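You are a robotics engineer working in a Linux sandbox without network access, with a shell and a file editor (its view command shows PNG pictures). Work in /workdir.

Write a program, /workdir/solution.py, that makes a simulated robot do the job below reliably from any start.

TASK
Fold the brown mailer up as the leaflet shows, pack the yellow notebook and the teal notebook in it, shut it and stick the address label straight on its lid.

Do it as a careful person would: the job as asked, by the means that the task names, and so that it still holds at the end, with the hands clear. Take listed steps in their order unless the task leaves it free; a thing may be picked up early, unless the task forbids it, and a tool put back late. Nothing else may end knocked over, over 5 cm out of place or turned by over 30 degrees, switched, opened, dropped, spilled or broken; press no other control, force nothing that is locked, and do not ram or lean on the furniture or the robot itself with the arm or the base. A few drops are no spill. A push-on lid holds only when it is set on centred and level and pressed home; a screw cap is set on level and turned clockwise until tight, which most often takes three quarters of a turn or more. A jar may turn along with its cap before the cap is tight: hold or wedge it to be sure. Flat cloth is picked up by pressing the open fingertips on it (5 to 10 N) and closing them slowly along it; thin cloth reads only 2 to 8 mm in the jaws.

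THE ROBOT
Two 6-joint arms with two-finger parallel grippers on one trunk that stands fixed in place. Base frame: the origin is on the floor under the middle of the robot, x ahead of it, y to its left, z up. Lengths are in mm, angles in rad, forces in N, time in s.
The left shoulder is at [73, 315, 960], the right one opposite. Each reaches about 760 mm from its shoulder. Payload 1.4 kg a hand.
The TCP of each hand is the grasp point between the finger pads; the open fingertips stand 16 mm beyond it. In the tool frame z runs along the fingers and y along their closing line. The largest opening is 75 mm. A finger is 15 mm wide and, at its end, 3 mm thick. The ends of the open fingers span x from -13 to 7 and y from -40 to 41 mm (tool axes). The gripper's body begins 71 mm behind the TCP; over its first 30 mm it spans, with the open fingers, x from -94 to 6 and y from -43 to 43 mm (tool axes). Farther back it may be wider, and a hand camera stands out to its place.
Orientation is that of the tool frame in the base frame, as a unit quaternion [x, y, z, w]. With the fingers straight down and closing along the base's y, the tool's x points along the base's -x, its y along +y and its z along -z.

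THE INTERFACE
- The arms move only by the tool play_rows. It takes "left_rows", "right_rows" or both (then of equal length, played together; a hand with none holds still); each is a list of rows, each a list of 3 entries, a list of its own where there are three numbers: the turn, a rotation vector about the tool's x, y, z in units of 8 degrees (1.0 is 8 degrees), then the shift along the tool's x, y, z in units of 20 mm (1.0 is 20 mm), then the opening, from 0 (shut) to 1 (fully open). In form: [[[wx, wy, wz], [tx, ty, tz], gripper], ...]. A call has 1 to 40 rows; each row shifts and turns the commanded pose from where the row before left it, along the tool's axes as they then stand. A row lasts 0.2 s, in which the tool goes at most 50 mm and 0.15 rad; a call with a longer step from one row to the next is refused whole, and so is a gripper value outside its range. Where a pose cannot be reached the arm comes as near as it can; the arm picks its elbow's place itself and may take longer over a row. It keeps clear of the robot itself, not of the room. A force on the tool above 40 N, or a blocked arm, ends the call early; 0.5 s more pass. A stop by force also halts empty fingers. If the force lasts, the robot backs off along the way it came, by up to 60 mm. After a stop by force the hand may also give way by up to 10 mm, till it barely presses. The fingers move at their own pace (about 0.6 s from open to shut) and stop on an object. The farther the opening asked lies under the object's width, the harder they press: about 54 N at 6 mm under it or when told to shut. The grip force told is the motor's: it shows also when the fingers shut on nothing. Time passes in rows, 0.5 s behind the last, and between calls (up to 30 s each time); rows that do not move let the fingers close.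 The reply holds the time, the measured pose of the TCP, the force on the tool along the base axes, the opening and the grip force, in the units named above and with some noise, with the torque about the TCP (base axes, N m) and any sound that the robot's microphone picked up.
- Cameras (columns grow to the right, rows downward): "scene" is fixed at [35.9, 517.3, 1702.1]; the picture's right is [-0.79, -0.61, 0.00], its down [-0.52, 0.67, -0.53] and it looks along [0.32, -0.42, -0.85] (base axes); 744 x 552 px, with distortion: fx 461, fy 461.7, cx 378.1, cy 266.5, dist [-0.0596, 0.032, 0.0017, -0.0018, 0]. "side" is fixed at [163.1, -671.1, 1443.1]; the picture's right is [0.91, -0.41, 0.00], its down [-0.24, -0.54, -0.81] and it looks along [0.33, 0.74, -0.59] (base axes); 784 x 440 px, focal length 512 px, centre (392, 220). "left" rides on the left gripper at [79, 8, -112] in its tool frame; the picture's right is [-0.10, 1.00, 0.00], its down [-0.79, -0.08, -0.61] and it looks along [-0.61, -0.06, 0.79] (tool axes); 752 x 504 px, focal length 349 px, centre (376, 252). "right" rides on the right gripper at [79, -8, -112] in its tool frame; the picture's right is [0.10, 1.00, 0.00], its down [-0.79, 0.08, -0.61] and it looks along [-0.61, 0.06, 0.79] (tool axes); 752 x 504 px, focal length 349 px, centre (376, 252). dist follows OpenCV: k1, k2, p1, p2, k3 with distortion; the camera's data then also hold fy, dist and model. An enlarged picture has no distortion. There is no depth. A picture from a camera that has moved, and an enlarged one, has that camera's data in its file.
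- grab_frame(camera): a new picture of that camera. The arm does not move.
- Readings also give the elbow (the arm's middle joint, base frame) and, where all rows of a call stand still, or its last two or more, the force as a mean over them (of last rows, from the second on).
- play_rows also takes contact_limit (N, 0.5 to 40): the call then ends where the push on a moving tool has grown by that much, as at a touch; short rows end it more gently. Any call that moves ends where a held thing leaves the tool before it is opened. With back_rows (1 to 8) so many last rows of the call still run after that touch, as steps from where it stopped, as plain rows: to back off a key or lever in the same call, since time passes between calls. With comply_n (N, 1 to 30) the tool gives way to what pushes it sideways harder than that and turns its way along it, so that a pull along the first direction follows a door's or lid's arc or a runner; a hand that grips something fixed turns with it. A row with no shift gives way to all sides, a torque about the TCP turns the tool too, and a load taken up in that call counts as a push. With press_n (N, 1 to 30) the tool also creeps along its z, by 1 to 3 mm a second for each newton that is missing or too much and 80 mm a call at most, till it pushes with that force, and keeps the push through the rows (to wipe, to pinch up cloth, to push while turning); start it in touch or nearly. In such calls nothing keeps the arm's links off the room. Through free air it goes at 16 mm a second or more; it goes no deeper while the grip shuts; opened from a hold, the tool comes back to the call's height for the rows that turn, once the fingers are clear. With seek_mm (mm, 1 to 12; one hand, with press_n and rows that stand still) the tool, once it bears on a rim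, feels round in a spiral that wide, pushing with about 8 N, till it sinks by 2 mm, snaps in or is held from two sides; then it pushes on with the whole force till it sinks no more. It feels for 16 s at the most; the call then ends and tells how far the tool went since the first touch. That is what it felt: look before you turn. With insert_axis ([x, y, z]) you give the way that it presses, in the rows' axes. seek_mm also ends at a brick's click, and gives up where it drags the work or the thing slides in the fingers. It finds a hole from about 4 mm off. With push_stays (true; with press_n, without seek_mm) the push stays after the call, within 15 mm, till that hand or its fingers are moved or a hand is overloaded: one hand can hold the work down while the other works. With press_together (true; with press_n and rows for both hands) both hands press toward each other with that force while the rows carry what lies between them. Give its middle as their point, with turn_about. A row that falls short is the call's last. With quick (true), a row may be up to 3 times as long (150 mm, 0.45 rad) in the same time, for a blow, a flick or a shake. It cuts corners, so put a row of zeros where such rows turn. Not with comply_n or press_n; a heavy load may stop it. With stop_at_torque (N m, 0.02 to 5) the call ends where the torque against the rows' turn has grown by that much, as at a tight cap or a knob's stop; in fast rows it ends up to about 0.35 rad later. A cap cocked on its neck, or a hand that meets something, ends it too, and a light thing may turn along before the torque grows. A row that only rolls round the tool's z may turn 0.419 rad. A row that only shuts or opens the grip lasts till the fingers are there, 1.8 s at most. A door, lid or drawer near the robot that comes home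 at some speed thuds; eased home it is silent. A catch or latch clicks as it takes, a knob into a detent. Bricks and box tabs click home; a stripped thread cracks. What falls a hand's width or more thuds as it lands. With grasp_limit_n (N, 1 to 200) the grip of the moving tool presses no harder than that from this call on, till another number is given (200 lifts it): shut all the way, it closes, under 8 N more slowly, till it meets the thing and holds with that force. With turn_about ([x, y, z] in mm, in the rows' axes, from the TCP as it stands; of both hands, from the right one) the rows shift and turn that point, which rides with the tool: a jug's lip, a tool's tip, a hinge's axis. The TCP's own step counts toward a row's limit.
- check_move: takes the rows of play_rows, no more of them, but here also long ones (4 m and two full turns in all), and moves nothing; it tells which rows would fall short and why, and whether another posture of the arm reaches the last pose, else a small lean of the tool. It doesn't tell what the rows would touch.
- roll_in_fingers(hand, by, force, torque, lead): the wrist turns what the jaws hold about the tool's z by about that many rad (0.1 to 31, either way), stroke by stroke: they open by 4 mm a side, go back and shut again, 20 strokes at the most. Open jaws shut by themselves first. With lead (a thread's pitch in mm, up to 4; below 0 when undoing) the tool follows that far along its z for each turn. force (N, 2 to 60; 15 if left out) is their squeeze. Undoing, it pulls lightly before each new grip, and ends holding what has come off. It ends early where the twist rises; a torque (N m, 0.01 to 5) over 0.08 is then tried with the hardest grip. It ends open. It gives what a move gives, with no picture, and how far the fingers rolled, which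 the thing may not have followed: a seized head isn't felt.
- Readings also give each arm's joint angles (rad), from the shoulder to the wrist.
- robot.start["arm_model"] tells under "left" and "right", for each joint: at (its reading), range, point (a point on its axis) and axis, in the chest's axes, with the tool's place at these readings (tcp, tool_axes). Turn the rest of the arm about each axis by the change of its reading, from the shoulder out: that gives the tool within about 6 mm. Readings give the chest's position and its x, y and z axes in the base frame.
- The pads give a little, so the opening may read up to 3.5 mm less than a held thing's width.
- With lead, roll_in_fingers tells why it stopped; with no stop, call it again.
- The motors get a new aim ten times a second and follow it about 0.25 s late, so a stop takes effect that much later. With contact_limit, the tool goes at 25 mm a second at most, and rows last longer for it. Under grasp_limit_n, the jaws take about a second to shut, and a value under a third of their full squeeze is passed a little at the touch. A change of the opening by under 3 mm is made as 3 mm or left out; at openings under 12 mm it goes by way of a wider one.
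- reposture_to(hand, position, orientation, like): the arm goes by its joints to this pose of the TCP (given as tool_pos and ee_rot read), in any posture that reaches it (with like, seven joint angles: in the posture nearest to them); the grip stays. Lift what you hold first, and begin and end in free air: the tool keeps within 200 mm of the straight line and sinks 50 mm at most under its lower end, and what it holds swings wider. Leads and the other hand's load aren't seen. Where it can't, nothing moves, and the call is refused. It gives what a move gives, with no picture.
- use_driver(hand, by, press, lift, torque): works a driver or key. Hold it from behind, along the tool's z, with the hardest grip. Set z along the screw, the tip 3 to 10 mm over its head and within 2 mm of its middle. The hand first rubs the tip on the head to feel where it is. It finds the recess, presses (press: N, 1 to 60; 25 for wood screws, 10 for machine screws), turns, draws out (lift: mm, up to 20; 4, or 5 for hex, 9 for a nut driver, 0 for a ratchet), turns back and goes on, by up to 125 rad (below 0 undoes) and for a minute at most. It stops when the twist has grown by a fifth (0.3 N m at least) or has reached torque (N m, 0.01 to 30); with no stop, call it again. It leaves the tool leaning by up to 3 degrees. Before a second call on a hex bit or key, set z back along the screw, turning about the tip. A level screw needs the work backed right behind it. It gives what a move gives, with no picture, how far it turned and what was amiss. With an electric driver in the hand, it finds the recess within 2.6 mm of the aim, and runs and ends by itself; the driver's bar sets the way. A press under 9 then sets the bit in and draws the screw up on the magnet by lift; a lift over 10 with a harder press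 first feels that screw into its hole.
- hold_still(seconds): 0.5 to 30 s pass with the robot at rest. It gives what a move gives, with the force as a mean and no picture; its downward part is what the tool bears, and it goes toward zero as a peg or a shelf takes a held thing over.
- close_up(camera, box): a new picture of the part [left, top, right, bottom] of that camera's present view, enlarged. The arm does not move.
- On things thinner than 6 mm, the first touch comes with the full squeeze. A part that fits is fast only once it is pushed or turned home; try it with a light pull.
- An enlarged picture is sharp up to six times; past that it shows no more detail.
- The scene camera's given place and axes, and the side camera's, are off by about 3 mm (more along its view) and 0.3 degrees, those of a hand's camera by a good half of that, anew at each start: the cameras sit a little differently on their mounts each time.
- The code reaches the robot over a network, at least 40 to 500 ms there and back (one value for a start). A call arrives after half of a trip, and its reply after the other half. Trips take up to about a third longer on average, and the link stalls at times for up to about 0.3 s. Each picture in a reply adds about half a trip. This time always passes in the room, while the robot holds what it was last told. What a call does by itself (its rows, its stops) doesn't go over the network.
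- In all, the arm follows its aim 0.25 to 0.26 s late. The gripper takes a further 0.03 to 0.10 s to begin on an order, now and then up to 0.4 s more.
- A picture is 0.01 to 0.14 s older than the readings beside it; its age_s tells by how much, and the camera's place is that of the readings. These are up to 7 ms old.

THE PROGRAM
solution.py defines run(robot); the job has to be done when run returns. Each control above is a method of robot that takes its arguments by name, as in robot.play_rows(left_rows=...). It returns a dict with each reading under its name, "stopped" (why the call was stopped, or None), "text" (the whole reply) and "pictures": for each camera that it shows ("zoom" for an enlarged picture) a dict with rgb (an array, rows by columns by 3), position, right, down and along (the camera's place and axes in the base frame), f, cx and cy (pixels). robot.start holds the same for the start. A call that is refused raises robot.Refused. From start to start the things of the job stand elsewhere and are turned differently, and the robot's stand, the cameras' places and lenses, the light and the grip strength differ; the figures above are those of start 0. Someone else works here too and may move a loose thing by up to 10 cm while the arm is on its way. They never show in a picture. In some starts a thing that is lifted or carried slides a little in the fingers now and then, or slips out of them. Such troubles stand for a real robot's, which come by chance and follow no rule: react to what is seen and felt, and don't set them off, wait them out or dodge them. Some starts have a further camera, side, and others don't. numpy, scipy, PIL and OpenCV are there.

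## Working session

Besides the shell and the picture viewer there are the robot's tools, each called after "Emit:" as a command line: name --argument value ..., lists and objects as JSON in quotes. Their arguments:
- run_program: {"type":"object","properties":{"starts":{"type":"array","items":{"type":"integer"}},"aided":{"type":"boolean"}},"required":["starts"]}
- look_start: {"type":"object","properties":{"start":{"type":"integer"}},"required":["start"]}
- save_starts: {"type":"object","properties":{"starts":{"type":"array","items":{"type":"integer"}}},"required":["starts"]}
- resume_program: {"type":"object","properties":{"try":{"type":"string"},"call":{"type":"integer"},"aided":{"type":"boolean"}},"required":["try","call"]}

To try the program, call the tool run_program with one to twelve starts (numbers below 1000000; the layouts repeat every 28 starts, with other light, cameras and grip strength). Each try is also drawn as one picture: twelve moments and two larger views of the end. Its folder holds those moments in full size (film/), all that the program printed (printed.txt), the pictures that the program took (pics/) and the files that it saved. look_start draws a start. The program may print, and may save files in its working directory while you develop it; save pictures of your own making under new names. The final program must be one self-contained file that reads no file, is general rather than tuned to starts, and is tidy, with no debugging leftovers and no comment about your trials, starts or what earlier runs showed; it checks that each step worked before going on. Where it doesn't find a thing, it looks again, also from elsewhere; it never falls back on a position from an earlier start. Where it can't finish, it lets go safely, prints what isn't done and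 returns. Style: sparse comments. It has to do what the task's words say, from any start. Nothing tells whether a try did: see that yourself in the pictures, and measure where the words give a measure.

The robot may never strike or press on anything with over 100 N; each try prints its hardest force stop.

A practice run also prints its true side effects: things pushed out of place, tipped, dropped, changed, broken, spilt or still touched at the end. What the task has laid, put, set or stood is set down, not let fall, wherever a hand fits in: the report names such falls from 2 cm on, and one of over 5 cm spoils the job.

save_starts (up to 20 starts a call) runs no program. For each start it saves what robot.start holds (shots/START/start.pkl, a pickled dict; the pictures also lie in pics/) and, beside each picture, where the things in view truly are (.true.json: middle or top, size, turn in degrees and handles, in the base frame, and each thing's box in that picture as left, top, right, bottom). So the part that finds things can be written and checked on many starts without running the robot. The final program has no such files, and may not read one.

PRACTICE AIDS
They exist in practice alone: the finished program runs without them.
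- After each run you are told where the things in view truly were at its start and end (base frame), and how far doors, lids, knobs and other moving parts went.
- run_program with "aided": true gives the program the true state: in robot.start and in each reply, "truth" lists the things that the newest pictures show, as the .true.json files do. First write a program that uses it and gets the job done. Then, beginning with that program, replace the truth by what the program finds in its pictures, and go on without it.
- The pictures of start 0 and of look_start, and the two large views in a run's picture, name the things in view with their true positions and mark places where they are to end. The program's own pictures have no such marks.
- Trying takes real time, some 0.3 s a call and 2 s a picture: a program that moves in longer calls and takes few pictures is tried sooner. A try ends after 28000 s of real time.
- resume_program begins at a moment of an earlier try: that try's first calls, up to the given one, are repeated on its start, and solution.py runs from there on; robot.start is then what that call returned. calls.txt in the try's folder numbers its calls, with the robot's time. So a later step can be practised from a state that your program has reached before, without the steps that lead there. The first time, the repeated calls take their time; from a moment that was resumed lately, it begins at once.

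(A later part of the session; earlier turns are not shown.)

```bash
cd /workdir; cat vis.py solid.py plan.py
```

```text
def camera_pose(pic):
    U, _, V = np.linalg.svd(np.column_stack([pic['right'], pic['down'], pic['along']]))
    return pose(U @ V, pic['position'])


class View:
    """One picture with its camera; T is the camera's pose (right, down, along)."""

    def __init__(self, pic, gain=None):
        self.rgb = np.asarray(pic['rgb'], np.uint8)
        self.T = camera_pose(pic)
        self.f = np.array([pic['f'], pic.get('fy') or pic['f']])
        self.c = np.array([pic['cx'], pic['cy']]) - 0.5
        self.dist = pic.get('dist')
        self.h, self.w = self.rgb.shape[:2]
        self.gain = self.balance() if gain is None else gain
        r, _, b = self.colours()
        self.warm, self.maps = r - b, {}

    def colours(self):
        return cv2.GaussianBlur(self.rgb * self.gain.astype(np.float32), (0, 0), 0.7).transpose(2, 0, 1)

    def brightness(self):
        if 'grey' not in self.maps:
            self.maps['grey'] = self.rgb @ np.float32([0.4, 0.5, 0.1])
        return self.maps['grey']

    def balance(self):
        px = self.rgb[::4, ::4].reshape(-1, 3).astype(float)
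        hi, lo = px.max(1), px.min(1)
        grey = px[(hi - lo < 0.24 * hi) & (hi > 70) & (hi < 250)]
        if len(grey) < 200:
            return np.ones(3)
        grey = grey[grey[:, 1] >= np.percentile(grey[:, 1], 40)]
        return np.median(grey[:, 1:2] / grey, axis=0)

    def hide(self, parts):
        self.hidden = self.cover(parts, 4)

    def clear(self, uv):
        """Whether points of the picture show the room, and not the robot."""
        ij = np.clip(uv, 0, [self.w - 1, self.h - 1]).astype(int)
        return self.inside(uv) & (self.hidden[ij[..., 1], ij[..., 0]] == 0)

    def share(self, P):
        """How many of the points are in sight, as a share."""
        uv = self.project(P)
        return np.mean(self.inside(uv, 6) & self.clear(uv) & ((P - self.T[:3, 3]) @ self.T[:3, 2] > 60))

    def shows(self, colour):
        """Per pixel, from 1 where the colour shows to -1 where it doesn't; 0 behind the robot."""
        if colour not in self.maps:
            r, g, b = self.colours()
            if colour == 'card':
                seen = 2.0 * ((r - b > 0.24 * r) & (r - b < 0.66 * r) & (g > 0.62 * r) & (g < 0.9 * r) & (r > 40)) - 1
            elif colour == 'teal':
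                seen = ((np.minimum(g, 1.25 * b) - r) / (g + 15) - 0.2) / 0.1
            elif colour == 'yellow':
                seen = np.minimum((g - b) / (g + 15) - 0.46, 2 * (g / (r + 5) - 0.7)) / 0.1
            elif colour == 'white':
                seen = (b / (r + 5) - 0.76) / 0.18
            else:
                seen = (b / np.percentile(b[::4, ::4], 90) - 0.6) / 0.35
            self.maps[colour] = np.where(self.hidden > 0, 0, np.clip(seen, -1, 1)).astype(np.float32)
        return self.maps[colour]

    def cover(self, parts, pad):
        """Where the solids show in the picture."""
        mask = np.zeros((self.h, self.w), np.uint8)
        for solid, T in parts:
            C = apply(inv(self.T) @ T, solid.points)
            C = C[C[:, 2] > 25]
            if len(C) > 2:
                cv2.fillConvexPoly(mask, cv2.convexHull(np.int32(C[:, :2] / C[:, 2:] * self.f + self.c)), 1)
        return cv2.dilate(mask, np.ones((2 * pad + 1, 2 * pad + 1)))

    def project(self, P, T=None):
        T = self.T if T is None else T
        C = (np.asarray(P, float) - T[:3, 3]) @ T[:3, :3]
        xy = C[..., :2] / np.maximum(C[..., 2:], 1)
        if self.dist is not None:
            k1, k2, p1, p2, k3 = self.dist
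            x, y = xy[..., 0], xy[..., 1]
            r2 = x * x + y * y
            g = 1 + k1 * r2 + k2 * r2 ** 2 + k3 * r2 ** 3
            xy = np.stack([x * g + 2 * p1 * x * y + p2 * (r2 + 2 * x * x), y * g + p1 * (r2 + 2 * y * y) + 2 * p2 * x * y], -1)
        return xy * self.f + self.c

    def inside(self, uv, pad=0):
        return (uv[..., 0] >= pad) & (uv[..., 0] < self.w - 1 - pad) & (uv[..., 1] >= pad) & (uv[..., 1] < self.h - 1 - pad)


def sample(image, uv, border=0):
    uv = np.clip(uv, -1e4, 1e4).astype(np.float32)
    flat = uv.reshape(-1, uv.shape[-2], 2) if uv.ndim > 2 else uv[None]
    out = cv2.remap(np.asarray(image, np.float32), flat[..., 0], flat[..., 1], cv2.INTER_LINEAR, borderValue=(border,) * 4)
    return out.reshape(uv.shape[:-1] + image.shape[2:])


def nudge(T, d):
    """T turned by d[:3] (rad) and shifted by d[3:] (mm), both in its own axes."""
    return T @ pose(rot(d[:3]), d[3:])


def solve(residual, x, steps, prior=None, scale=1.0, rounds=3):
    """Robust Gauss-Newton; prior is (mean, sigma). Returns the estimate and its information matrix."""
    x = np.array(x, float)
    mean, sigma = prior if prior is not None else (x.copy(), np.asarray(steps) * 1e4)
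    for _ in range(rounds):
        r = residual(x)
        J = np.column_stack([(residual(x + e * s) - r) / s for e, s in zip(np.eye(len(x)), steps)])
        w = 1 / (1 + (r / scale) ** 2) ** 2 / scale ** 2
        H = J.T @ (J * w[:, None]) + np.diag(1 / np.asarray(sigma) ** 2)
        x -= np.linalg.solve(H, J.T @ (w * r) + (x - mean) / np.asarray(sigma) ** 2)
    return x, H


def _cut_edges(step=4.0):
    """Points on the cut edges of each panel, with the outward direction there."""
    out = {}
    for name, (_, _, _, poly) in PANELS.items():
        pts, nrm = [], []
        for a, b in zip(poly, np.roll(poly, -1, 0)):
            L = np.linalg.norm(b - a)
            n = np.cross((b - a) / L, Z)
            k = max(1, int(L / step))
            for p in a + (b - a) * (np.arange(k)[:, None] + 0.5) / k:
                probe = tuple((p + 0.6 * n)[:2])
                if all(cv2.pointPolygonTest(o[3][:, :2].astype(np.float32), probe, False) < 0 for o in PANELS.values()):
                    pts.append(p)
                    nrm.append(n)
        out[name] = (np.reshape(pts, (-1, 3)), np.reshape(nrm, (-1, 3)))
    return out


CUT = _cut_edges()


def _flat_outline():
    P = np.vstack([c[0] for c in CUT.values()])
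    N = np.vstack([c[1] for c in CUT.values()])
    ax, ay = np.abs(P[:, 0]), np.abs(P[:, 1])
    keep = ~((ax < 150) & (ay > 61) & (ay < 67)) & ~((ax > 198) & (np.abs(ay - 33) < 14))
    return P[keep] + 1.5 * Z, N[keep]


FLAT, FLAT_OUT = _flat_outline()


def find_edges(view, signal, uv, normal, reach, least):
    """Offsets along the normals (px) of the steepest fall of signal, and whether there is one."""
    t = np.arange(-reach - 1, reach + 1.1, 0.5 if reach < 8 else 1.0)
    line = uv[:, None] + t[None, :, None] * normal[:, None]
    v = sample(signal, line)
    fall = (v[:, :-2] - v[:, 2:]) / (t[2] - t[0])
    fall[~view.clear(line[:, 1:-1])] = 0
    i = np.argmax(fall * (1 - 0.5 * (t[1:-1] / (reach + 1)) ** 2), 1).clip(1, fall.shape[1] - 2)
    k = np.arange(len(uv))
    a, b, c = fall[k, i - 1], fall[k, i], fall[k, i + 1]
    shift = np.clip((a - c) / np.minimum(a - 2 * b + c, -1e-6) / 2, -1, 1)
    return t[1:-1][i] + shift * (t[1] - t[0]), (b > least) & (a != 0) & (c != 0)


class Solid:
    """A convex body: its faces, and points along its edges."""

    def __init__(self, corners, step=9.0):
        corners = np.asarray(corners, float)
        hull = ConvexHull(corners)
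        self.corners = corners[hull.vertices]
        self.faces = np.unique(np.round(hull.equations, 4), axis=0)
        points = [self.corners]
        for i, (tri, near) in enumerate(zip(hull.simplices, hull.neighbors)):
            for k, j in enumerate(near):
                if j > i and hull.equations[i, :3] @ hull.equations[j, :3] < 0.999:
                    a, b = corners[np.delete(tri, k)]
                    points.append(np.linspace(a, b, int(np.linalg.norm(b - a) / step) + 2)[1:-1])
        self.points = np.vstack(points)
        self.centre = (corners.min(0) + corners.max(0)) / 2
        self.radius = np.linalg.norm(corners - self.centre, axis=1).max()

    def distance(self, P):
        return (P @ self.faces[:, :3].T + self.faces[:, 3]).max(-1)


def block(xs, ys, zs, step=14.0):
    return Solid([(x, y, z) for x in xs for y in ys for z in zs], step)


def drum(a, b, r):
    a, b = np.array(a, float), np.array(b, float)
    u = unit(np.cross(b - a, [0.3, 0.5, 0.8]))
    v = np.cross(unit(b - a), u)
    return Solid([p + r * (u * np.cos(t) + v * np.sin(t)) for p in (a, b) for t in np.arange(10) * np.pi / 5], 25)


def _finger(s):
    cuts = [(16, -6, 3.0), (-12, -31, 6.5), (-45, -64, 20.5), (-56, -93, 23.5), (-70, -93, 23.5)]
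    return [Solid([(x, s * y, z) for z, x0, t in pair for x in (x0, 6.5) for y in (0, t)], 5 + 3 * i)
            for i, pair in enumerate(zip(cuts, cuts[1:]))]


FINGERS = {s: _finger(s) for s in (1, -1)}
PALM = [block((-94, 6.5), (-43, 43), (-92, -64)), drum((-44, 0, -92), (-44, 0, -200), 31), block((-94, -70), (-15, 15), (-111, -92))]
CAMERA = {s: [block((70, 101), (8 * s - 13, 8 * s + 13), (-139, -106)), block((-16, 72), (8 * s - 6, 8 * s + 6), (-131, -119))] for s in (1, -1)}
WRIST = [drum((280, 0, 250), (358, 0, 250), 36), drum((265, -38, 324), (265, 38, 324), 36), block((265, 345), (-32, 32), (260, 345), 25)]
FOREARM = block((10, 250), (-32, 32), (285, 358), 25)
UPPER_ARM = [block((-15, 55), (-35, 35), (0, 264), 40), drum((20, -64, 264), (20, 64, 264), 58), drum((20, -55, 0), (20, 55, 0), 60)]


def hand_solids(arm, T, opening, q=None, whole=False):
    """The hand at true pose T, with its wrist and forearm, as (solid, pose) pairs."""
    parts = [(f, T @ pose(None, [0, s * 37.5 * opening, 0])) for s in (1, -1) for f in FINGERS[s]]
    parts += [(p, T) for p in PALM + CAMERA[arm.s]]
    links = arm.links(arm.ik(T)[0] if q is None else q)
    at = pose(None, arm.base)
    parts += [(w, links[3] @ at) for w in WRIST] + [(FOREARM, links[2] @ at)]
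    return parts + [(u, links[1] @ at) for u in UPPER_ARM if whole]


def gap(first, second, far=40.0):
    """About the least distance between two sets of (solid, pose); far if it is more than that."""
    if not first or not second:
        return far
    ca, cb = (np.array([T[:3, :3] @ s.centre + T[:3, 3] for s, T in parts]) for parts in (first, second))
    apart = np.linalg.norm(ca[:, None] - cb, axis=2) - np.add.outer([s.radius for s, _ in first], [s.radius for s, _ in second])
    for k in np.argsort(apart, axis=None):
        i, j = divmod(k, len(second))
        if apart[i, j] >= far:
            break
        (a, A), (b, B) = first[i], second[j]
        D = inv(B) @ A
        far = min(far, b.distance(apply(D, a.points)).min(), a.distance(apply(inv(D), b.points)).min())
    return far


def corners(parts):
    return np.vstack([apply(T, solid.corners) for solid, T in parts])


def lowest(parts):
    return corners(parts)[:, 2].min()


CARD = {k: Solid([p + d * Z for p in v[3] for d in (-1.5, 1.5)], 6) for k, v in PANELS.items()}


def card_solids(B, angles, skip=()):
    return [(CARD[k], T) for k, T in panel_poses(B, angles).items() if k not in skip]


STAND = [(block((-100, 160), (-420, 420), (833, 893), 30), np.eye(4))]


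def optimise(score, lo, hi, tries, enough):
    """Random search for the best score within bounds."""
    lo, hi = np.array(lo, float), np.array(hi, float)
    best = (score((lo + hi) / 2), (lo + hi) / 2)
    for k in range(2 * tries):
        if best[0] >= enough:
            break
        if k < tries:
            x = lo + (hi - lo) * RANDOM.random(len(lo))
        else:
            x = np.clip(best[1] + (hi - lo) * RANDOM.normal(size=len(lo)) * 0.15 * (2.1 - k / tries), lo, hi)
        best = max(best, (score(x), x), key=lambda pair: pair[0])
    return best


class Mover(Rig):
    """A rig that knows what stands around it and finds free ways."""

    def __init__(self, robot):
        super().__init__(robot)
        self.things = {'stand': STAND}
        self.floor, self.rim, self.depth = TABLE + 105, 0.0, 640.0  # bounds that hold until the table has been seen

    def body(self, hand, q=None, opening=None):
        arm = self[hand]
        q = arm.q if q is None else q
        q = q + arm.sag(q)
        T = arm.true(q)
        return hand_solids(arm, T, arm.grip if opening is None else opening, q + arm.errors[:6], True) + [(s, T @ P) for s, P in arm.load]

    def around(self, hand):
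        return sum(self.things.values(), []), self.body(other(hand))

    def room(self, hand, q, opening, around, far=30.0):
        parts, (things, mate) = self.body(hand, q, opening), around
        moving = parts[:17] + parts[20:]
        points = corners(moving)
        return min(gap(moving, things + mate, far), gap(parts[:13] + mate, parts[17:20], far), points[:, 2].min() - self.floor, self.depth - points[:, 0].max())

    def way_to(self, hand, T, opening, margin=14.0, narrows=0.0):
        """Joint angles along a free way from here to T, or None; it may be as tight as its ends for a stretch of narrows."""
        arm, around = self[hand], self.around(hand)
        ends = [arm.q, arm.joints_for(T)]
        near = [min(margin, self.room(hand, q, opening, around) - 1) for q in ends]
        reach = np.array([450, 400, 300, 200, 180, 100])

        def free(a, b):
            n = int(np.abs(b - a) @ reach / 22) + 1
            for k in sorted(range(1, n + 1), key=lambda k: -(k & -k)):
                q = a + (b - a) * k / n
                need = min([margin] + [m + max(0, np.abs(q - e) @ reach - narrows) / 12 for m, e in zip(near, ends)])
                if self.room(hand, q, opening, around, margin) < need:
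                    return False
            return True

        if free(*ends):
            return ends
        trees = [[[q]] for q in ends]
        for k in range(700):
            mine, theirs = trees[k % 2], trees[1 - k % 2]
            way = mine[RANDOM.integers(len(mine))]
            lift = pose(None, (RANDOM.normal(size=3) * 0.5 + Z) * RANDOM.uniform(20, 150))
            q = arm.ik(lift @ arm.fk(way[-1]))[0] + RANDOM.normal(size=6) * RANDOM.choice([0, 20, 60]) / reach
            q = np.clip(q + (ends[1 - k % 2] - q) * RANDOM.random(6) * (k % 3 == 2), arm.LO + 0.1, arm.HI - 0.1)
            if q[2] < 0.45 or abs(arm.fk(q)[1, 3]) > 500 or not free(way[-1], q):
                continue
            mine.append(way + [q])
            for rest in sorted(theirs, key=lambda w: np.abs(w[-1] - q) @ reach)[:3]:
                if free(q, rest[-1]):
                    way = (mine[-1] + rest[::-1])[::-1 if k % 2 else 1]
                    for i in range(len(way) - 2, 0, -1):
                        if free(way[i - 1], way[i + 1]):
                            del way[i]
                    return way

    def travel(self, hand, T, opening=None, rest=1, pace=1.0):
        arm = self[hand]
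        opening = arm.grip if opening is None else opening
        widest = max(opening, arm.grip)
        way = self.way_to(hand, T, widest) or self.way_to(hand, T, widest, 12, 250) or self.way_to(hand, T, opening, 5, 250)
        if way is None:
            raise Stuck(f'the {hand} hand finds no free way')
        plan = []
        for a, b in zip(way, way[1:]):
            poses = [arm.fk(a + (b - a) * s) for s in np.linspace(0, 1, 9)]
            steps = [inv(A) @ B for A, B in zip(poses, poses[1:])]
            n = int(8 / pace * max(max(np.linalg.norm(D[:3, 3]) / 34, np.linalg.norm(rotvec(D[:3, :3])) / 0.12) for D in steps)) + 1
            plan += [(a + (b - a) * min(k / n, 1), opening, np.zeros(3)) for k in range(1, n + 2)]
        arm.goal = T
        self.drive({hand: plan}, 4 if arm.unsure else max(rest - 1, 0))
        if arm.unsure:  # after a stop, the command shows only in where the arm comes to rest in free air
            print('resync', hand, (arm.fk(arm.q + arm.DRAG * arm.way) - arm.cmd)[:3, 3])  #DEV
            arm.cmd, arm.unsure = arm.fk(arm.q + arm.DRAG * arm.way), False
            self.drive({hand: plan[-1:]}, rest)

    def bodies(self, hand, station=None):
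        """The arm as it truly stands at a station (or now), and as it is commanded there."""
        arm = self[hand]
        if station is None:
            return self.body(hand), hand_solids(arm, arm.cmd, arm.grip, whole=True)
        T, opening, push = station
        q = arm.joints_for(T)
        return self.body(hand, q, opening), hand_solids(arm, arm.command(q, push, 0), opening, whole=True)

    def clearance(self, hand, station, mate, card, far=20.0):
        """The least of the room around the hand and its reach to spare (both about in mm)."""
        far = min(far, 100 * self[hand].slack(station[0]))
        if far < 0:
            return far - 30
        if station[2][2] < -3:
            far = min(far, apply(station[0], TIP)[0] - self.rim - 6)
        real, told = self.bodies(hand, station)
        things = [part for name, parts in self.things.items() if name != 'mailer' for part in parts]
        for first, second in ((real[:17] + real[20:], things + mate[0]), (told[:19], mate[1][:19]), (told[:17], STAND), (told[:13], told[17:20])):
            far = min(far, gap(first, second, max(far, 1)))
        far = min(far, 5 + 2 * gap(real[:17], card, max(far / 2 - 2.5, 1)))
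        twist = np.linalg.norm(rotvec(real[8][1][:3, :3].T @ told[8][1][:3, :3]))
        return min(far, lowest(real[8:17]) - TABLE + 5, 200 * (0.42 - twist))

    def fit(self, hand, make, best, spread):
        """make(*numbers) gives (station, the other arm, card to keep clear of) for moments of a move. Finds numbers near the best that leave room."""
        best, spread, top = np.array(best, float), np.array(spread, float), [-np.inf]

        def score(x):
            cost, room = 3 * np.linalg.norm((x - best) / np.maximum(spread, 1e-9)), 20
            for moment in make(*x):
                room = min(room, self.clearance(hand, *moment, max(room, 1)))
                if room - cost < top[0]:
                    break
            top[0] = max(top[0], room - cost)
            return room - cost

        for tries in (120, 400):
            top[0] = -np.inf
            mark, x = optimise(score, best - spread, best + spread, tries, 17.5)
            room = min(self.clearance(hand, *moment) for moment in make(*x))
            if not -5 < room <= 5:
                break
        print('fit', hand, x, round(room, 1))  #DEV
        return mark if room > 5 else -np.inf, x

    def choose(self, hand, make, best, spread):
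        mark, x = self.fit(hand, make, best, spread)
        if mark == -np.inf:
            raise Stuck(f'there is no room for the {hand} hand')
        return x

    def either(self, make, best, spread, hands=HANDS):
        """Like choose, for a move of one hand alone; make gives (station, card). Parks the other hand and returns the better one too."""
        found = {}
        for h in hands:
            mate = self.bodies(other(h), (self.home(other(h)), 1, 0 * Z))
            found[h] = self.fit(h, lambda *x: [(s, mate, card) for s, card in make(*x)], best, spread)
            if found[h][0] >= 17.5:
                break
        hand = max(found, key=lambda h: found[h][0])
        if found[hand][0] == -np.inf:
            raise Stuck('there is no room for a hand')
        self.park(other(hand))
        return hand, found[hand][1]

    def home(self, hand):
        return pose(aim([0.3, 0, -1], -X), [290, 370 * self[hand].s, 1010])

    def park(self, hand):
        if np.abs(self[hand].true() - self.home(hand)).max() > 15:
            self.travel(hand, self.home(hand))

    def clear(self):
        for hand in sorted(HANDS, key=lambda h: -self[h].true()[2, 3]):
            self.park(hand)
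```

```bash
cd /workdir; cat track.py
```

```text
NAMES = list(PANELS)
CORNER = np.array([-215.0, -125.0])


def _chart():
    """The number of the panel at each half millimetre of the flat blank."""
    chart = np.full((840, 860), 255, np.uint8)
    for i, (*_, outline) in enumerate(PANELS.values()):
        cv2.fillPoly(chart, [np.int32((outline[:, :2] - CORNER) * 32 - 8)], i, shift=4)
    return chart


CHART = _chart()


def charted(P, chart=CHART):
    ij = np.clip((P[..., :2] - CORNER) * 2, 0, [859, 839]).astype(int)
    return chart[ij[..., 1], ij[..., 0]]


def _rims(step=5.0):
    """Points on the cut edges and creases: panel, place, outward direction, and whether it is a crease."""
    rows = []
    for i, (parent, point, axis, outline) in enumerate(PANELS.values()):
        for a, b in zip(outline, np.roll(outline, -1, 0)):
            n, out = max(1, round(np.linalg.norm(b - a) / step)), np.cross(unit(b - a), Z)
            for p in a + (b - a) * (np.arange(n)[:, None] + 0.5) / n:
                if charted(p + out) == 255 and not (abs(p[0]) > 198 and abs(abs(p[1]) - 33) < 14):
                    rows.append([i, *p, *out, 0])
                elif parent and np.linalg.norm(np.cross(p - point, axis)) < 0.1:
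                    rows += [[i, *p, *out, s] for s in (1, -1)]
    rows = np.array(rows)
    return rows[:, 0].astype(int), rows[:, 1:4], rows[:, 4:7], rows[:, 7]


def _lineage():
    """Which panels each crease carries."""
    carries = np.eye(len(NAMES), dtype=bool)
    for i, (parent, *_) in enumerate(PANELS.values()):
        if parent:
            carries[:, i] |= carries[:, NAMES.index(parent)]
    return carries


RIM_PANEL, RIM, RIM_OUT, RIM_CREASE = _rims()
CARRIES = _lineage()
# Per point: its panel, place and direction across; in the picture its place and a millimetre across and along; half the width of its line.
Edges = collections.namedtuple('Edges', 'panel Q across uv step run half')


def stacked(B, angles):
    return np.array(list(panel_poses(B, angles).values()))


def dot(a, b):
    return np.einsum('...i,...i->...', a, b)


def first_hit(poses, eye, P):
    """How far before each point the ray from the eye meets card (mm); -inf if it meets none."""
    R = poses[:, :3, :3]
    start, ways = np.einsum('kji,kj->ki', R, eye - poses[:, :3, 3])[:, None], (P - eye) @ R
    t = -start[..., 2] / np.where(np.abs(ways[..., 2]) < 1e-6, 1e-6, ways[..., 2])
    met = (charted(start + t[..., None] * ways) == np.arange(len(R))[:, None]) & (t > 0)
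    return (1 - np.where(met, t, np.inf).min(0)) * np.linalg.norm(P - eye, axis=1)


def shown_edges(view, T, poses, panels):
    """The card's edges in a view. A cut face shows as a dark line; elsewhere the card's colour ends."""
    keep = panels[RIM_PANEL]
    panel, crease, eye = RIM_PANEL[keep], RIM_CREASE[keep], T[:3, 3]
    R = poses[panel, :3, :3]
    P, out, normal = np.einsum('nij,nj->ni', R, RIM[keep]) + poses[panel, :3, 3], np.einsum('nij,nj->ni', R, RIM_OUT[keep]), R[:, :, 2]
    along = np.cross(normal, out)
    across = np.cross(along, P - eye)
    slant = np.linalg.norm(across, axis=1) / np.linalg.norm(P - eye, axis=1)
    across *= (np.where(crease != 0, crease, np.where(dot(across, out) < 0, -1, 1)) / np.linalg.norm(across, axis=1))[:, None]
    half = 1.5 * np.where(crease != 0, 1, np.abs(dot(normal, across)))
    lined = (crease == 0) & (dot(eye - P, out) > 0) & (half * view.f[0] / np.linalg.norm(P - eye, axis=1) > LINED)
    Q = P + np.where(lined, 0, np.where((crease == 0) & (dot(eye - P, out) > 0), FACE, 1) * half)[:, None] * across
    near = P + np.where(crease != 0, 1.5 * across.T, 1.5 * normal.T * np.sign(dot(eye - P, normal))).T
    own, inside, beyond = first_hit(poses, eye, np.vstack([near, near - 3 * across, P + (half[:, None] + 2.5) * across])).reshape(3, -1)
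    uv = view.project(Q, T)
    seen = (own < 2) & (beyond < 2) & (slant > 0.35) & (lined | (inside > -np.inf) & (beyond == -np.inf))
    seen &= view.inside(uv, 4) & view.clear(uv) & ((Q - eye) @ T[:3, 2] > 60)
    step, run = (view.project(Q + way, T) - uv for way in (across, along))
    return Edges(*(column[seen] for column in (panel, Q, across, uv, step, run, lined * half)))


def contrasts(view, edges, reach):
    """Where each edge point shows best nearby (mm across), and with what contrast."""
    scale = np.linalg.norm(edges.step, axis=1)[:, None, None]
    t = np.linspace(-reach, reach, 2 * int(min(reach * 2, 14)) + 1)
    line, way = edges.uv[:, None] + t[:, None] * edges.step[:, None], edges.step[:, None] / scale
    half = way * np.maximum(1.1, scale * max(0.8, t[1] - t[0]))
    before = sample(view.warm, line - half)
    fall, level = (before - sample(view.warm, line + half)) * (before < 150), np.abs(before) + 25
    grey, wide, lined = view.brightness(), way * (scale * edges.half[:, None, None] + WIDE), edges.half[:, None] > 0
    darkest = lambda uv: np.min([sample(grey, uv + k * edges.run[:, None]) for k in (-2.4, 0, 2.4)], 0)
    sides = np.minimum(darkest(line - wide), darkest(line + wide))
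    fall, level = np.where(lined, GAIN * (sides - darkest(line)), fall) * view.clear(line), np.where(lined, sides + 15, level)
    k, i = np.arange(len(line)), np.argmax(fall * (1 - 0.5 * (t / reach) ** 2), 1).clip(1, len(t) - 2)
    a, b, c = fall[k, i - 1], fall[k, i], fall[k, i + 1]
    return t[i] + np.clip((a - c) / np.minimum(a - 2 * b + c, -1e-6) / 2, -1, 1) * (t[1] - t[0]), b / level[k, i]


LINED, FACE, WIDE, GAIN = 0.8, 0, 1.2, 1.0


def rates(poses, panel, Q, across):
    """How edge points move across with the mailer's x, y and turn and with each crease (per mm or degree)."""
    points = np.array([apply(T, 0 * Z if p[1] is None else p[1]) for T, p in zip(poses, PANELS.values())])
    axes = np.array([T[:3, :3] @ (Z if p[2] is None else p[2]) for T, p in zip(poses, PANELS.values())])
    turns = dot(np.cross(axes, Q[:, None] - points), across[:, None]) * CARRIES[:, panel].T
    return np.c_[across[:, :2], np.radians(turns)]


def system(view, poses, edges):
    """The rates of edge points with the state and with the camera's turn and shift, and their noise."""
    camera = -np.c_[np.cross(edges.Q - view.T[:3, 3], edges.across), edges.across]
    return rates(poses, *edges[:3]), camera, np.hypot(0.6, 0.5 / np.linalg.norm(edges.step, axis=1))


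class Tracker:
    """Fits the mailer's place and creases to the edges in some views. The state is x, y, yaw and the creases, in mm and degrees."""
    WOBBLE = np.array([0.003] * 3 + [0.8] * 3)

    def __init__(self, views, state, sigma, covered=()):
        self.views, self.mean, self.sigma, self.state = views, state.copy(), sigma, state.copy()
        self.nudges, self.spread = np.zeros((len(views), 6)), np.diag(sigma ** 2)
        self.panels = np.array([name not in covered for name in NAMES])

    @staticmethod
    def pack(B, angles):
        return np.r_[B[:2, 3], np.degrees(yaw_of(B)), [angles[name] for name in NAMES[1:]]]

    @staticmethod
    def unpack(state):
        return flat_pose(*state[:2], np.radians(state[2])), dict(zip(NAMES[1:], state[3:]))

    def edges(self, state, panels=True):
        poses = stacked(*self.unpack(state))
        for k, view in enumerate(self.views):
            T = pose(rot(self.nudges[k, :3]) @ view.T[:3, :3], view.T[:3, 3] + self.nudges[k, 3:])
            found = shown_edges(view, T, poses, self.panels & panels)
            if len(found[0]):
                yield k, view, poses, found

    def foresee(self, view):
        """How many edge points a further view would show, and the variances of the state with it."""
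        poses = stacked(*self.unpack(self.state))
        *parts, noise = system(view, poses, shown_edges(view, view.T, poses, self.panels))
        J, n = np.hstack(parts) / (3 * noise[:, None]), len(self.state)
        H = J.T @ J + np.diag(np.r_[np.zeros(n), self.WOBBLE ** -2.0])
        H[:n, :n] += np.linalg.inv(self.spread)
        return len(noise), np.diag(np.linalg.inv(H))[:n]

    def fit(self, reaches, panels=True):
        """Leaves the covariance of the state, and per panel the edge points looked for and found."""
        n = len(self.state)
        prior = np.r_[self.sigma, np.tile(self.WOBBLE, len(self.views))] ** -2.0
        for reach in reaches:
            rows, misses, noises = [np.zeros((0, len(prior)))], [[]], [[]]
            self.sought, self.found = np.zeros((2, len(NAMES)))
            for k, view, poses, edges in self.edges(self.state, panels):
                miss, share = contrasts(view, edges, reach)
                J, ok = np.zeros((len(miss), len(prior))), share > 0.13
                J[:, :n], J[:, n + 6 * k:n + 6 * k + 6], noise = system(view, poses, edges)
                rows, misses, noises = rows + [J[ok]], misses + [miss[ok]], noises + [noise[ok]]
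                self.sought += np.bincount(edges.panel, minlength=len(NAMES))
                self.found += np.bincount(edges.panel[ok & (np.abs(miss) < 1.8 * noise)], minlength=len(NAMES))
            J, miss, noise = np.vstack(rows), np.concatenate(misses), np.concatenate(noises)
            off, change = np.r_[self.state - self.mean, self.nudges.ravel()], np.zeros(len(prior))
            for width in (0.7 * reach, 0.5 * reach, 0.35 * reach, 0.35 * reach):
                weight = 0.25 / noise ** 2 / (1 + ((miss - J @ change) / np.maximum(width, 1.5 * noise)) ** 2) ** 2
                H = J.T @ (J * weight[:, None]) + np.diag(prior)
                change = np.linalg.solve(H, J.T @ (weight * miss) - prior * off)
            self.state += change[:n]
            self.nudges += change[n:].reshape(-1, 6)
        self.spread = np.linalg.inv(H)[:n, :n]

    def agreement(self, state, panels):
        """Edge points found less those missed, plus the card-coloured area that the state explains."""
        total, poses = 0.0, stacked(*self.unpack(state))
        for _, view, _, edges in self.edges(state, panels):
            total += (np.clip(contrasts(view, edges, 2.0)[1] / 0.3, 0, 1) - 0.45).sum()
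        for view in self.views:
            seen = view.shows('card')[::4, ::4]
            mask = np.zeros(seen.shape, np.uint8)
            for T, (*_, outline) in zip(poses, PANELS.values()):
                cv2.fillPoly(mask, [np.int32(np.clip(view.project(apply(T, outline)), -3000, 3000) * 4)], 1, shift=4)
            total += (mask * seen).sum() * (4 * np.linalg.norm(poses[0, :3, 3] - view.T[:3, 3]) / view.f[0]) ** 2 / 80
        return total

    def search(self, ranges):
        """Fits the panels that have stayed, then tries each loose crease over its range."""
        loose = [i for i, name in enumerate(NAMES) if name in ranges]
        self.fit((16, 10, 6, 4, 3), ~CARRIES[loose].any(0))
        for i in loose:
            later = [j for j in loose if j > i]
            panels = CARRIES[i] & ~CARRIES[later].any(0)
            length = max(np.linalg.norm(np.cross(RIM[panels[RIM_PANEL]] - PANELS[NAMES[i]][1], PANELS[NAMES[i]][2]), axis=1))
            tries = np.tile(self.state, (int(np.radians(np.ptp(ranges[NAMES[i]])) * length / 3.5) + 2, 1))
            tries[:, i + 2] = np.linspace(*ranges[NAMES[i]], len(tries))
            self.state = max(tries, key=lambda s: self.agreement(s, panels) - 0.5 * ((s[i + 2] - self.mean[i + 2]) / self.sigma[i + 2]) ** 2)
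            self.fit((4,), ~CARRIES[later].any(0))
        self.fit((6, 4, 3, 2.5, 2.5))
        return self.found.sum() / (self.sought.sum() + 20)


def plane(z, x=(-100, 1100), y=(-700, 700), mm=4.0):
    xs, ys = np.meshgrid(np.arange(*x, mm), np.arange(*y, mm))
    return np.stack([xs, ys, np.full(xs.shape, z)], -1)


def flat_pose(x, y, yaw):
    return pose(rot(Z * yaw), [x, y, TABLE + 1.5])


def yaw_of(T):
    return np.arctan2(T[1, 0], T[0, 0])


def patch(colour, sign, xs, ys, zs):
    """Marks: points above the table at which a colour is to show (sign 1) or not to show (-1)."""
    return [(colour, sign, np.array([(x, y, z - 1.5) for x in np.atleast_1d(xs) for y in np.atleast_1d(ys) for z in np.atleast_1d(zs)], float))]


def book_marks(colour, y=0.0, edge=4):
    xs, zs, ends = np.linspace(edge - 73, 73 - edge, 13), (44, 60, 76, 92), np.array([-73 - edge, 73 + edge])
    return patch(colour, 1, xs, y, zs) + patch(colour, -1, ends, y, zs) + patch(colour, -1, xs, y, 104 + edge) + patch(colour, -1, xs, [y - 14, y + 14], 124)


def flat_book_marks(colour, z):
    xs, ys = np.linspace(-68, 68, 12), np.linspace(-38, 38, 7)
    return patch(colour, 1, xs, ys, z) + patch(colour, -1, [-79, 79], ys, z) + patch(colour, -1, xs, [-53, 53], z)


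def label_marks(edge=3.0, z=75, ground='bright'):
    xs, ys, both = np.linspace(-26, 26, 14), np.linspace(-5, 38, 12), np.array([-1, 1])
    rim = patch(ground, 1, (30 - edge) * both, ys, z) + patch(ground, 1, xs, 42.5 - edge, z)
    return rim + patch(ground, -1, (30 + edge) * both, ys, z) + patch(ground, -1, xs, 42.5 + edge, z)


FEEDER_MARKS = (label_marks(4) + patch('bright', 1, [-26, 26], np.linspace(-38, -10, 8), 75) + patch('bright', 1, np.linspace(-20, 20, 6), np.linspace(-12, 30, 6), 75)
                + patch('bright', -1, [-48, 48], np.linspace(0, 88, 8), 75) + patch('bright', -1, np.linspace(-40, 40, 6), [65, 85], 75))


def mailer_marks(angles):
    poses = stacked(np.eye(4), angles)
    inner = plane(0, (-200, 204), (-108, 276), 12).reshape(-1, 3)
    inner = inner[charted(inner) < 255]
    rim = np.flatnonzero(RIM_CREASE == 0)[::2]
    moved = lambda panel, P: np.einsum('nij,nj->ni', poses[panel, :3, :3], P) + poses[panel, :3, 3]
    return [('card', 1, moved(charted(inner), inner)), ('card', -1, moved(RIM_PANEL[rim], RIM[rim] + 10 * RIM_OUT[rim]))]


def likeness(views, marks, T):
    """How well marks at a pose match: 1 for each view in which all do."""
    total = sum(sign * sample(view.shows(colour), view.project(apply(T, P))).sum() for view in views for colour, sign, P in marks)
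    return total / sum(len(P) for *_, P in marks)


def polish(views, marks, T, steps=(4, 2, 1), lift=0.0):
    """Climbs to the best likeness by turning and shifting in the marks' plane, and out of it with lift."""
    best, moves = likeness(views, marks, T), np.diag([0.02, 1, 1, lift])
    for step in steps:
        for _ in range(8):
            tries = [T @ pose(rot(Z * d[0]), d[1:]) for d in step * np.r_[moves, -moves]]
            score, k = max((likeness(views, marks, tried), k) for k, tried in enumerate(tries))
            if score <= best:
                break
            best, T = score, tries[k]
    return best, T


def locate(views, marks, yaws, around=(450, 0), span=(400, 680)):
    """The best pose on the table for marks, with its likeness; yaws are in degrees."""
    n, layers = int(max(np.hypot(*P[:, :2].T).max() for *_, P in marks) / 4) + 2, {}
    box = [(c - s - 4 * n, c + s + 4 * n + 1) for c, s in zip(around, np.broadcast_to(span, 2))]
    for colour, sign, P in marks:
        for level in np.unique(P[:, 2] // 16):
            layers.setdefault((colour, level), []).extend((*p, sign) for p in P[P[:, 2] // 16 == level])
    maps = []
    for (colour, _), rows in layers.items():
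        rows = np.array(rows)
        grid = plane(TABLE + 1.5 + rows[:, 2].mean(), *box)
        maps.append((rows, cv2.blur(sum(sample(view.shows(colour), view.project(grid)) for view in views), (2, 2), anchor=(0, 0))))
    best = (-np.inf, None)
    for yaw in np.radians(yaws):
        score = 0
        for rows, seen in maps:
            shape, ij = np.zeros((2 * n + 1, 2 * n + 1), np.float32), ((rows[:, :3] @ rot(Z * yaw).T)[:, :2] / 4 + n).astype(int)
            np.add.at(shape, (ij[:, 1], ij[:, 0]), rows[:, 3])
            score = score + cv2.matchTemplate(seen, shape, cv2.TM_CCORR)
        i, j = np.unravel_index(score.argmax(), score.shape)
        if score[i, j] > best[0]:
            best = (score[i, j], flat_pose(*grid[i + n, j + n, :2], yaw))
    return polish(views, marks, best[1])


def table_edge(views):
    """The x at which the table begins, from the views that don't show its front."""
    grid, votes = plane(TABLE, (150, 420), (-320, 320), 3), 0
    for view in views:
        seen = sample(view.shows('bright'), view.project(grid))
        steps = np.minimum(seen[:, 3:], -seen[:, :-3]).clip(0).sum(0)
        votes = votes + steps * np.where(view.T[0, 3] > grid[0, 3:, 0] - 30, 1, 0.2)
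    return grid[0, np.argmax(np.convolve(votes, [1, 2, 1], 'same')), 0] + 4.5
```

```bash
cd /workdir; cat sight.py
```

```text
def across(view, P, along, out, T=None):
    """Picture positions of edge points, with the edges' normals there that point to the side of out."""
    uv = view.project(P, T)
    t = view.project(P + along, T) - uv
    n = np.c_[t[:, 1], -t[:, 0]] / np.maximum(np.linalg.norm(t, axis=1, keepdims=True), 1e-6)
    return uv, n * np.where(((view.project(P + out, T) - uv) * n).sum(1, keepdims=True) < 0, -1, 1)


def match_outline(view, B, T, reach):
    """The flat blank's outline in a view: model points, where they show, and the normals."""
    out = FLAT_OUT @ B[:3, :3].T
    uv, n = across(view, apply(B, FLAT), np.cross(Z, out), out, T)
    shift, ok = find_edges(view, view.warm, uv, n, reach, 5 if view.f[0] < 600 else 3)
    ok &= view.inside(uv, 3)
    return FLAT[ok], (uv + shift[:, None] * n)[ok], n[ok]


def align(view, B, reaches):
    """Matches the outline while the camera is let go where the picture says."""
    T = view.T
    for reach in reaches:
        P, seen, n = match = match_outline(view, B, T, reach)
        if len(P) < 30:
            return None
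        miss = lambda d: ((view.project(apply(B, P), nudge(T, d)) - seen) * n).sum(1)
        d, _ = solve(miss, np.zeros(6), [1e-4] * 3 + [0.05] * 3, (np.zeros(6), [0.03] * 3 + [6] * 3), max(reach / 2, 1))
        good = (np.abs(miss(d)) < 1.2).sum()
        T = nudge(T, d)
    return match if good > max(60, 0.7 * len(P)) else None


class Eyes:
    """Takes pictures with true camera poses, and learns those poses from the flat blank."""

    def __init__(self, rig):
        self.rig, self.robot = rig, rig.robot
        self.whole = {c: View(p) for c, p in rig.robot.start['pictures'].items()}
        self.offsets = {c: np.eye(4) for c in self.whole if c not in HANDS}

    def shoot(self, camera, around=None, size=260.0):
        """A new view; of a fixed camera enlarged about a point, if one is given."""
        whole = self.whole[camera]
        if around is not None and camera not in HANDS:
            T = self.offsets[camera] @ whole.T
            half = np.minimum(max(size * whole.f[0] / np.linalg.norm(around - T[:3, 3]), 60) * np.array([1, 0.8]), [whole.w / 2, whole.h / 2])
            uv = np.clip(whole.project(around, T), half, [whole.w, whole.h] - half)
            view = View(self.robot.close_up(camera=camera, box=[int(v) for v in np.r_[uv - half, uv + half]])['pictures']['zoom'], whole.gain)
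        else:
            view = View(self.robot.grab_frame(camera=camera)['pictures'][camera])
        return self.mount(view, camera)

    def preview(self, camera, q=None):
        """A view without its picture: where the camera would be and what the robot would hide."""
        return self.mount(copy.copy(self.whole[camera]), camera, q)

    def mount(self, view, camera, q=None):
        rig = self.rig
        view.camera, view.told = camera, view.T
        if camera in HANDS:
            view.q = rig[camera].loaded() if q is None else q + rig[camera].sag(q)
        self.place(view)
        own = [] if camera not in HANDS else rig.body(camera, q, rig[camera].width / 75 if q is None else 0)
        view.hide(own[:9] + own[20:] + [part for h in HANDS if h != camera for part in rig.body(h, opening=rig[h].width / 75)])
        return view

    def place(self, view):
        view.T = self.rig[view.camera].camera(view.q) if view.camera in HANDS else self.offsets[view.camera] @ view.told

    def look_pose(self, hand, target, direction, distance, turn):
        """The tool pose from which the free part of the hand's picture shows the target."""
        R = aim(direction, [np.cos(turn), np.sin(turn), 0]) @ rot(Y * 0.33)
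        return pose(R, target - unit(direction) * distance - R @ self.rig[hand].mount[:3, 3])

    def outlooks(self, hand, target, count, distances, slant=0.9):
        """Free poses, with their joint angles, from which the hand's camera shows a target."""
        rig, arm, found = self.rig, self.rig[hand], []
        around = rig.around(hand)
        for _ in range(60 * count):
            way = np.r_[RANDOM.uniform(-slant, slant, 2), -1]
            T = self.look_pose(hand, target + RANDOM.uniform(-30, 30, 3) * [1, 1, 0], way, RANDOM.uniform(*distances), RANDOM.uniform(0, 2 * np.pi))
            if T[0, 3] < 570 and abs(T[1, 3]) < 470 and arm.slack(T) > 0.15 and rig.room(hand, arm.joints_for(T), 0, around) >= 25:
                found.append((arm.joints_for(T), T))
                if len(found) == count:
                    break
        return found

    def peek(self, hands, target, worth, views=(), distances=(220, 380)):
        """Takes a picture from where it is worth the most, and not from the direction of the views; worth judges a preview."""
        rig, options = self.rig, []
        for h in hands:
            for q, T in [(None, None)] + self.outlooks(h, target, 50 // len(hands), distances, 1.2):
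                view = self.preview(h, q)
                known = max([0.8] + [unit(view.T[:3, 3] - target) @ unit(v.T[:3, 3] - target) for v in views])
                options.append((worth(view) - 8 * known - (0 if q is None else 0.15 + 0.05 * np.abs(q - rig[h].q).sum()), h, T))
        for _, hand, T in sorted(options, key=lambda option: -option[0]):
            if T is None:
                break
            with contextlib.suppress(Stuck):
                rig.travel(hand, T, 0, rest=3)
                break
        return self.shoot(hand)

    def regard(self, hand, T, marks, views=(), normal=Z, distances=(190, 380)):
        """A picture of marks at a pose, fairly square to them."""
        P = apply(T, np.vstack([P for *_, P in marks]))

        def worth(view):
            way = view.T[:3, 3] - P.mean(0)
            return view.share(P) * (4 + 2 * min(abs(unit(way) @ T[:3, :3] @ normal), 0.85) - np.linalg.norm(way) / 300)

        return self.peek([hand], P.mean(0), worth, views, distances)

    def scan(self, hand, views=()):
        """A picture of the hand's half of the table."""
        P = plane(TABLE + 60, (280, 660), (-180, 181), 45).reshape(-1, 3) + 320 * self.rig[hand].s * Y
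        return self.peek([hand], P.mean(0), lambda view: 6 * view.share(P), views, (340, 480))

    def tour(self, hand, target, count):
        """Poses that show the target from postures as different as can be."""
        found, chosen = self.outlooks(hand, target, 70, (270, 400)), [(self.rig[hand].q, None)]
        for _ in range(min(count, len(found))):
            chosen.append(max(found, key=lambda f: min(np.linalg.norm((f[0] - c[0]) * [2, 2, 2, 1, 1, 0.7]) for c in chosen)))
        order, left = chosen[:1], chosen[1:]
        while left:
            order.append(left.pop(int(np.argmin([np.abs(c[0] - order[-1][0]).sum() for c in left]))))
        return [T for _, T in order[1:]]

    def fit_arm(self, hand, B, matches):
        arm = self.rig[hand]
        miss = lambda e: np.concatenate([((v.project(apply(B, P), arm.camera(v.q, e)) - seen) * n).sum(1) for v, (P, seen, n) in matches])
        for scale in (30, 6, 2):
            arm.errors, _ = solve(miss, arm.errors, arm.SIGMA * 1e-3, (np.zeros(18), arm.SIGMA), scale)

    def fit_all(self, B, matches):
        """Both arms' errors, the fixed cameras and the blank's pose together."""
        rig, cameras = self.rig, list(self.offsets)

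        def unpack(x):
            moves = {c: nudge(self.whole[c].T, x[39 + 6 * i:45 + 6 * i]) @ inv(self.whole[c].T) for i, c in enumerate(cameras)}
            return flat_pose(*x[36:39]), dict(zip(HANDS, (x[:18], x[18:36]))), moves

        def miss(x):
            B, errors, moves = unpack(x)
            at = lambda v: rig[v.camera].camera(v.q, errors[v.camera]) if v.camera in HANDS else moves[v.camera] @ v.told
            return np.concatenate([((v.project(apply(B, P), at(v)) - seen) * n).sum(1) for v, (P, seen, n) in matches])

        sigma = np.r_[Arm.SIGMA, Arm.SIGMA, 100, 100, 1, ([0.006] * 3 + [3, 3, 6]) * len(cameras)]
        mean = np.r_[np.zeros(36), B[:2, 3], yaw_of(B), np.zeros(6 * len(cameras))]
        x = np.r_[rig['left'].errors, rig['right'].errors, mean[36:]]
        for scale in (12, 3):
            x, _ = solve(miss, x, sigma * 1e-3, (mean, sigma), scale)
        B, errors, self.offsets = unpack(x)
        for h in HANDS:
            rig[h].errors, rig[h].goal = errors[h], None
        return B

    def find_blank(self):
        """The flat blank's rough pose, and the views that showed it."""
        self.rig.clear()
        views = [self.shoot(c) for c in self.whole]
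        for k in range(4):
            for T in self.tour(HANDS[k % 2], np.array([440, 0, TABLE]), min(k, 1)):
                self.rig.travel(HANDS[k % 2], T, 0, rest=3)
                views.append(self.shoot(HANDS[k % 2]))
                self.rig.park(HANDS[k % 2])
            score, B = locate(views, mailer_marks({}), np.arange(0, 360, 4), (450, 50), (250, 400))
            print('blank', score, B[:2, 3])  #DEV
            if score > 0.9:
                return B
        raise Stuck('the flat mailer is not in sight')

    def calibrate(self):
        """Returns the blank's pose and the views taken."""
        rig, B = self.rig, self.find_blank()
        middle, views, matches = apply(B, [0, 50, 0]), [], []
        for h in HANDS:
            mine = []
            for T in self.tour(h, middle, 9):
                for c in self.offsets:
                    shown = self.preview(c).share(apply(B, FLAT))
                    if shown > max([0.4] + [v.shown + 0.2 for v in views if v.camera == c]):
                        views.append(self.shoot(c, middle, 310))
                        views[-1].shown = shown
                        matches.append((views[-1], align(views[-1], B, (24, 16, 10, 6, 4, 3))))
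                        print('cal', c, round(shown, 2), matches[-1][1] and len(matches[-1][1][0]))  #DEV
                rig.travel(h, T, 0, rest=3)
                views.append(self.shoot(h))
                match = align(views[-1], B, (40, 30, 20, 12, 8, 5, 3, 2)[2 * (len(mine) > 2):])
                if match:
                    mine.append((views[-1], match))
                    self.fit_arm(h, B, mine)
            print('cal', h, [len(m[1][0]) for m in mine])  #DEV
            if len(mine) < 5:
                raise Stuck(f'the {h} camera does not show the mailer well enough')
            matches += mine
            rig.park(h)
        matches = [m for m in matches if m[1]]
        self.offsets = {c: T for c, T in self.offsets.items() if any(v.camera == c for v, _ in matches)}
        views = [v for v in views if v.camera in (*HANDS, *self.offsets)]
        for _ in range(2):
            B = self.fit_all(B, matches)
            for view in views:
                self.place(view)
            misses = np.array([np.median(np.abs(((v.project(apply(B, P)) - seen) * n).sum(1))) for v, (P, seen, n) in matches if len(P)])
            matches = [(v, match_outline(v, B, v.T, 3)) for v in views]
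        print('cal', B[:2, 3], np.degrees(yaw_of(B)), np.round(misses, 2).tolist())  #DEV
        if np.mean(misses > 1.2) > 0.2:
            raise Stuck('the pictures of the mailer do not agree')
        return B, views
```

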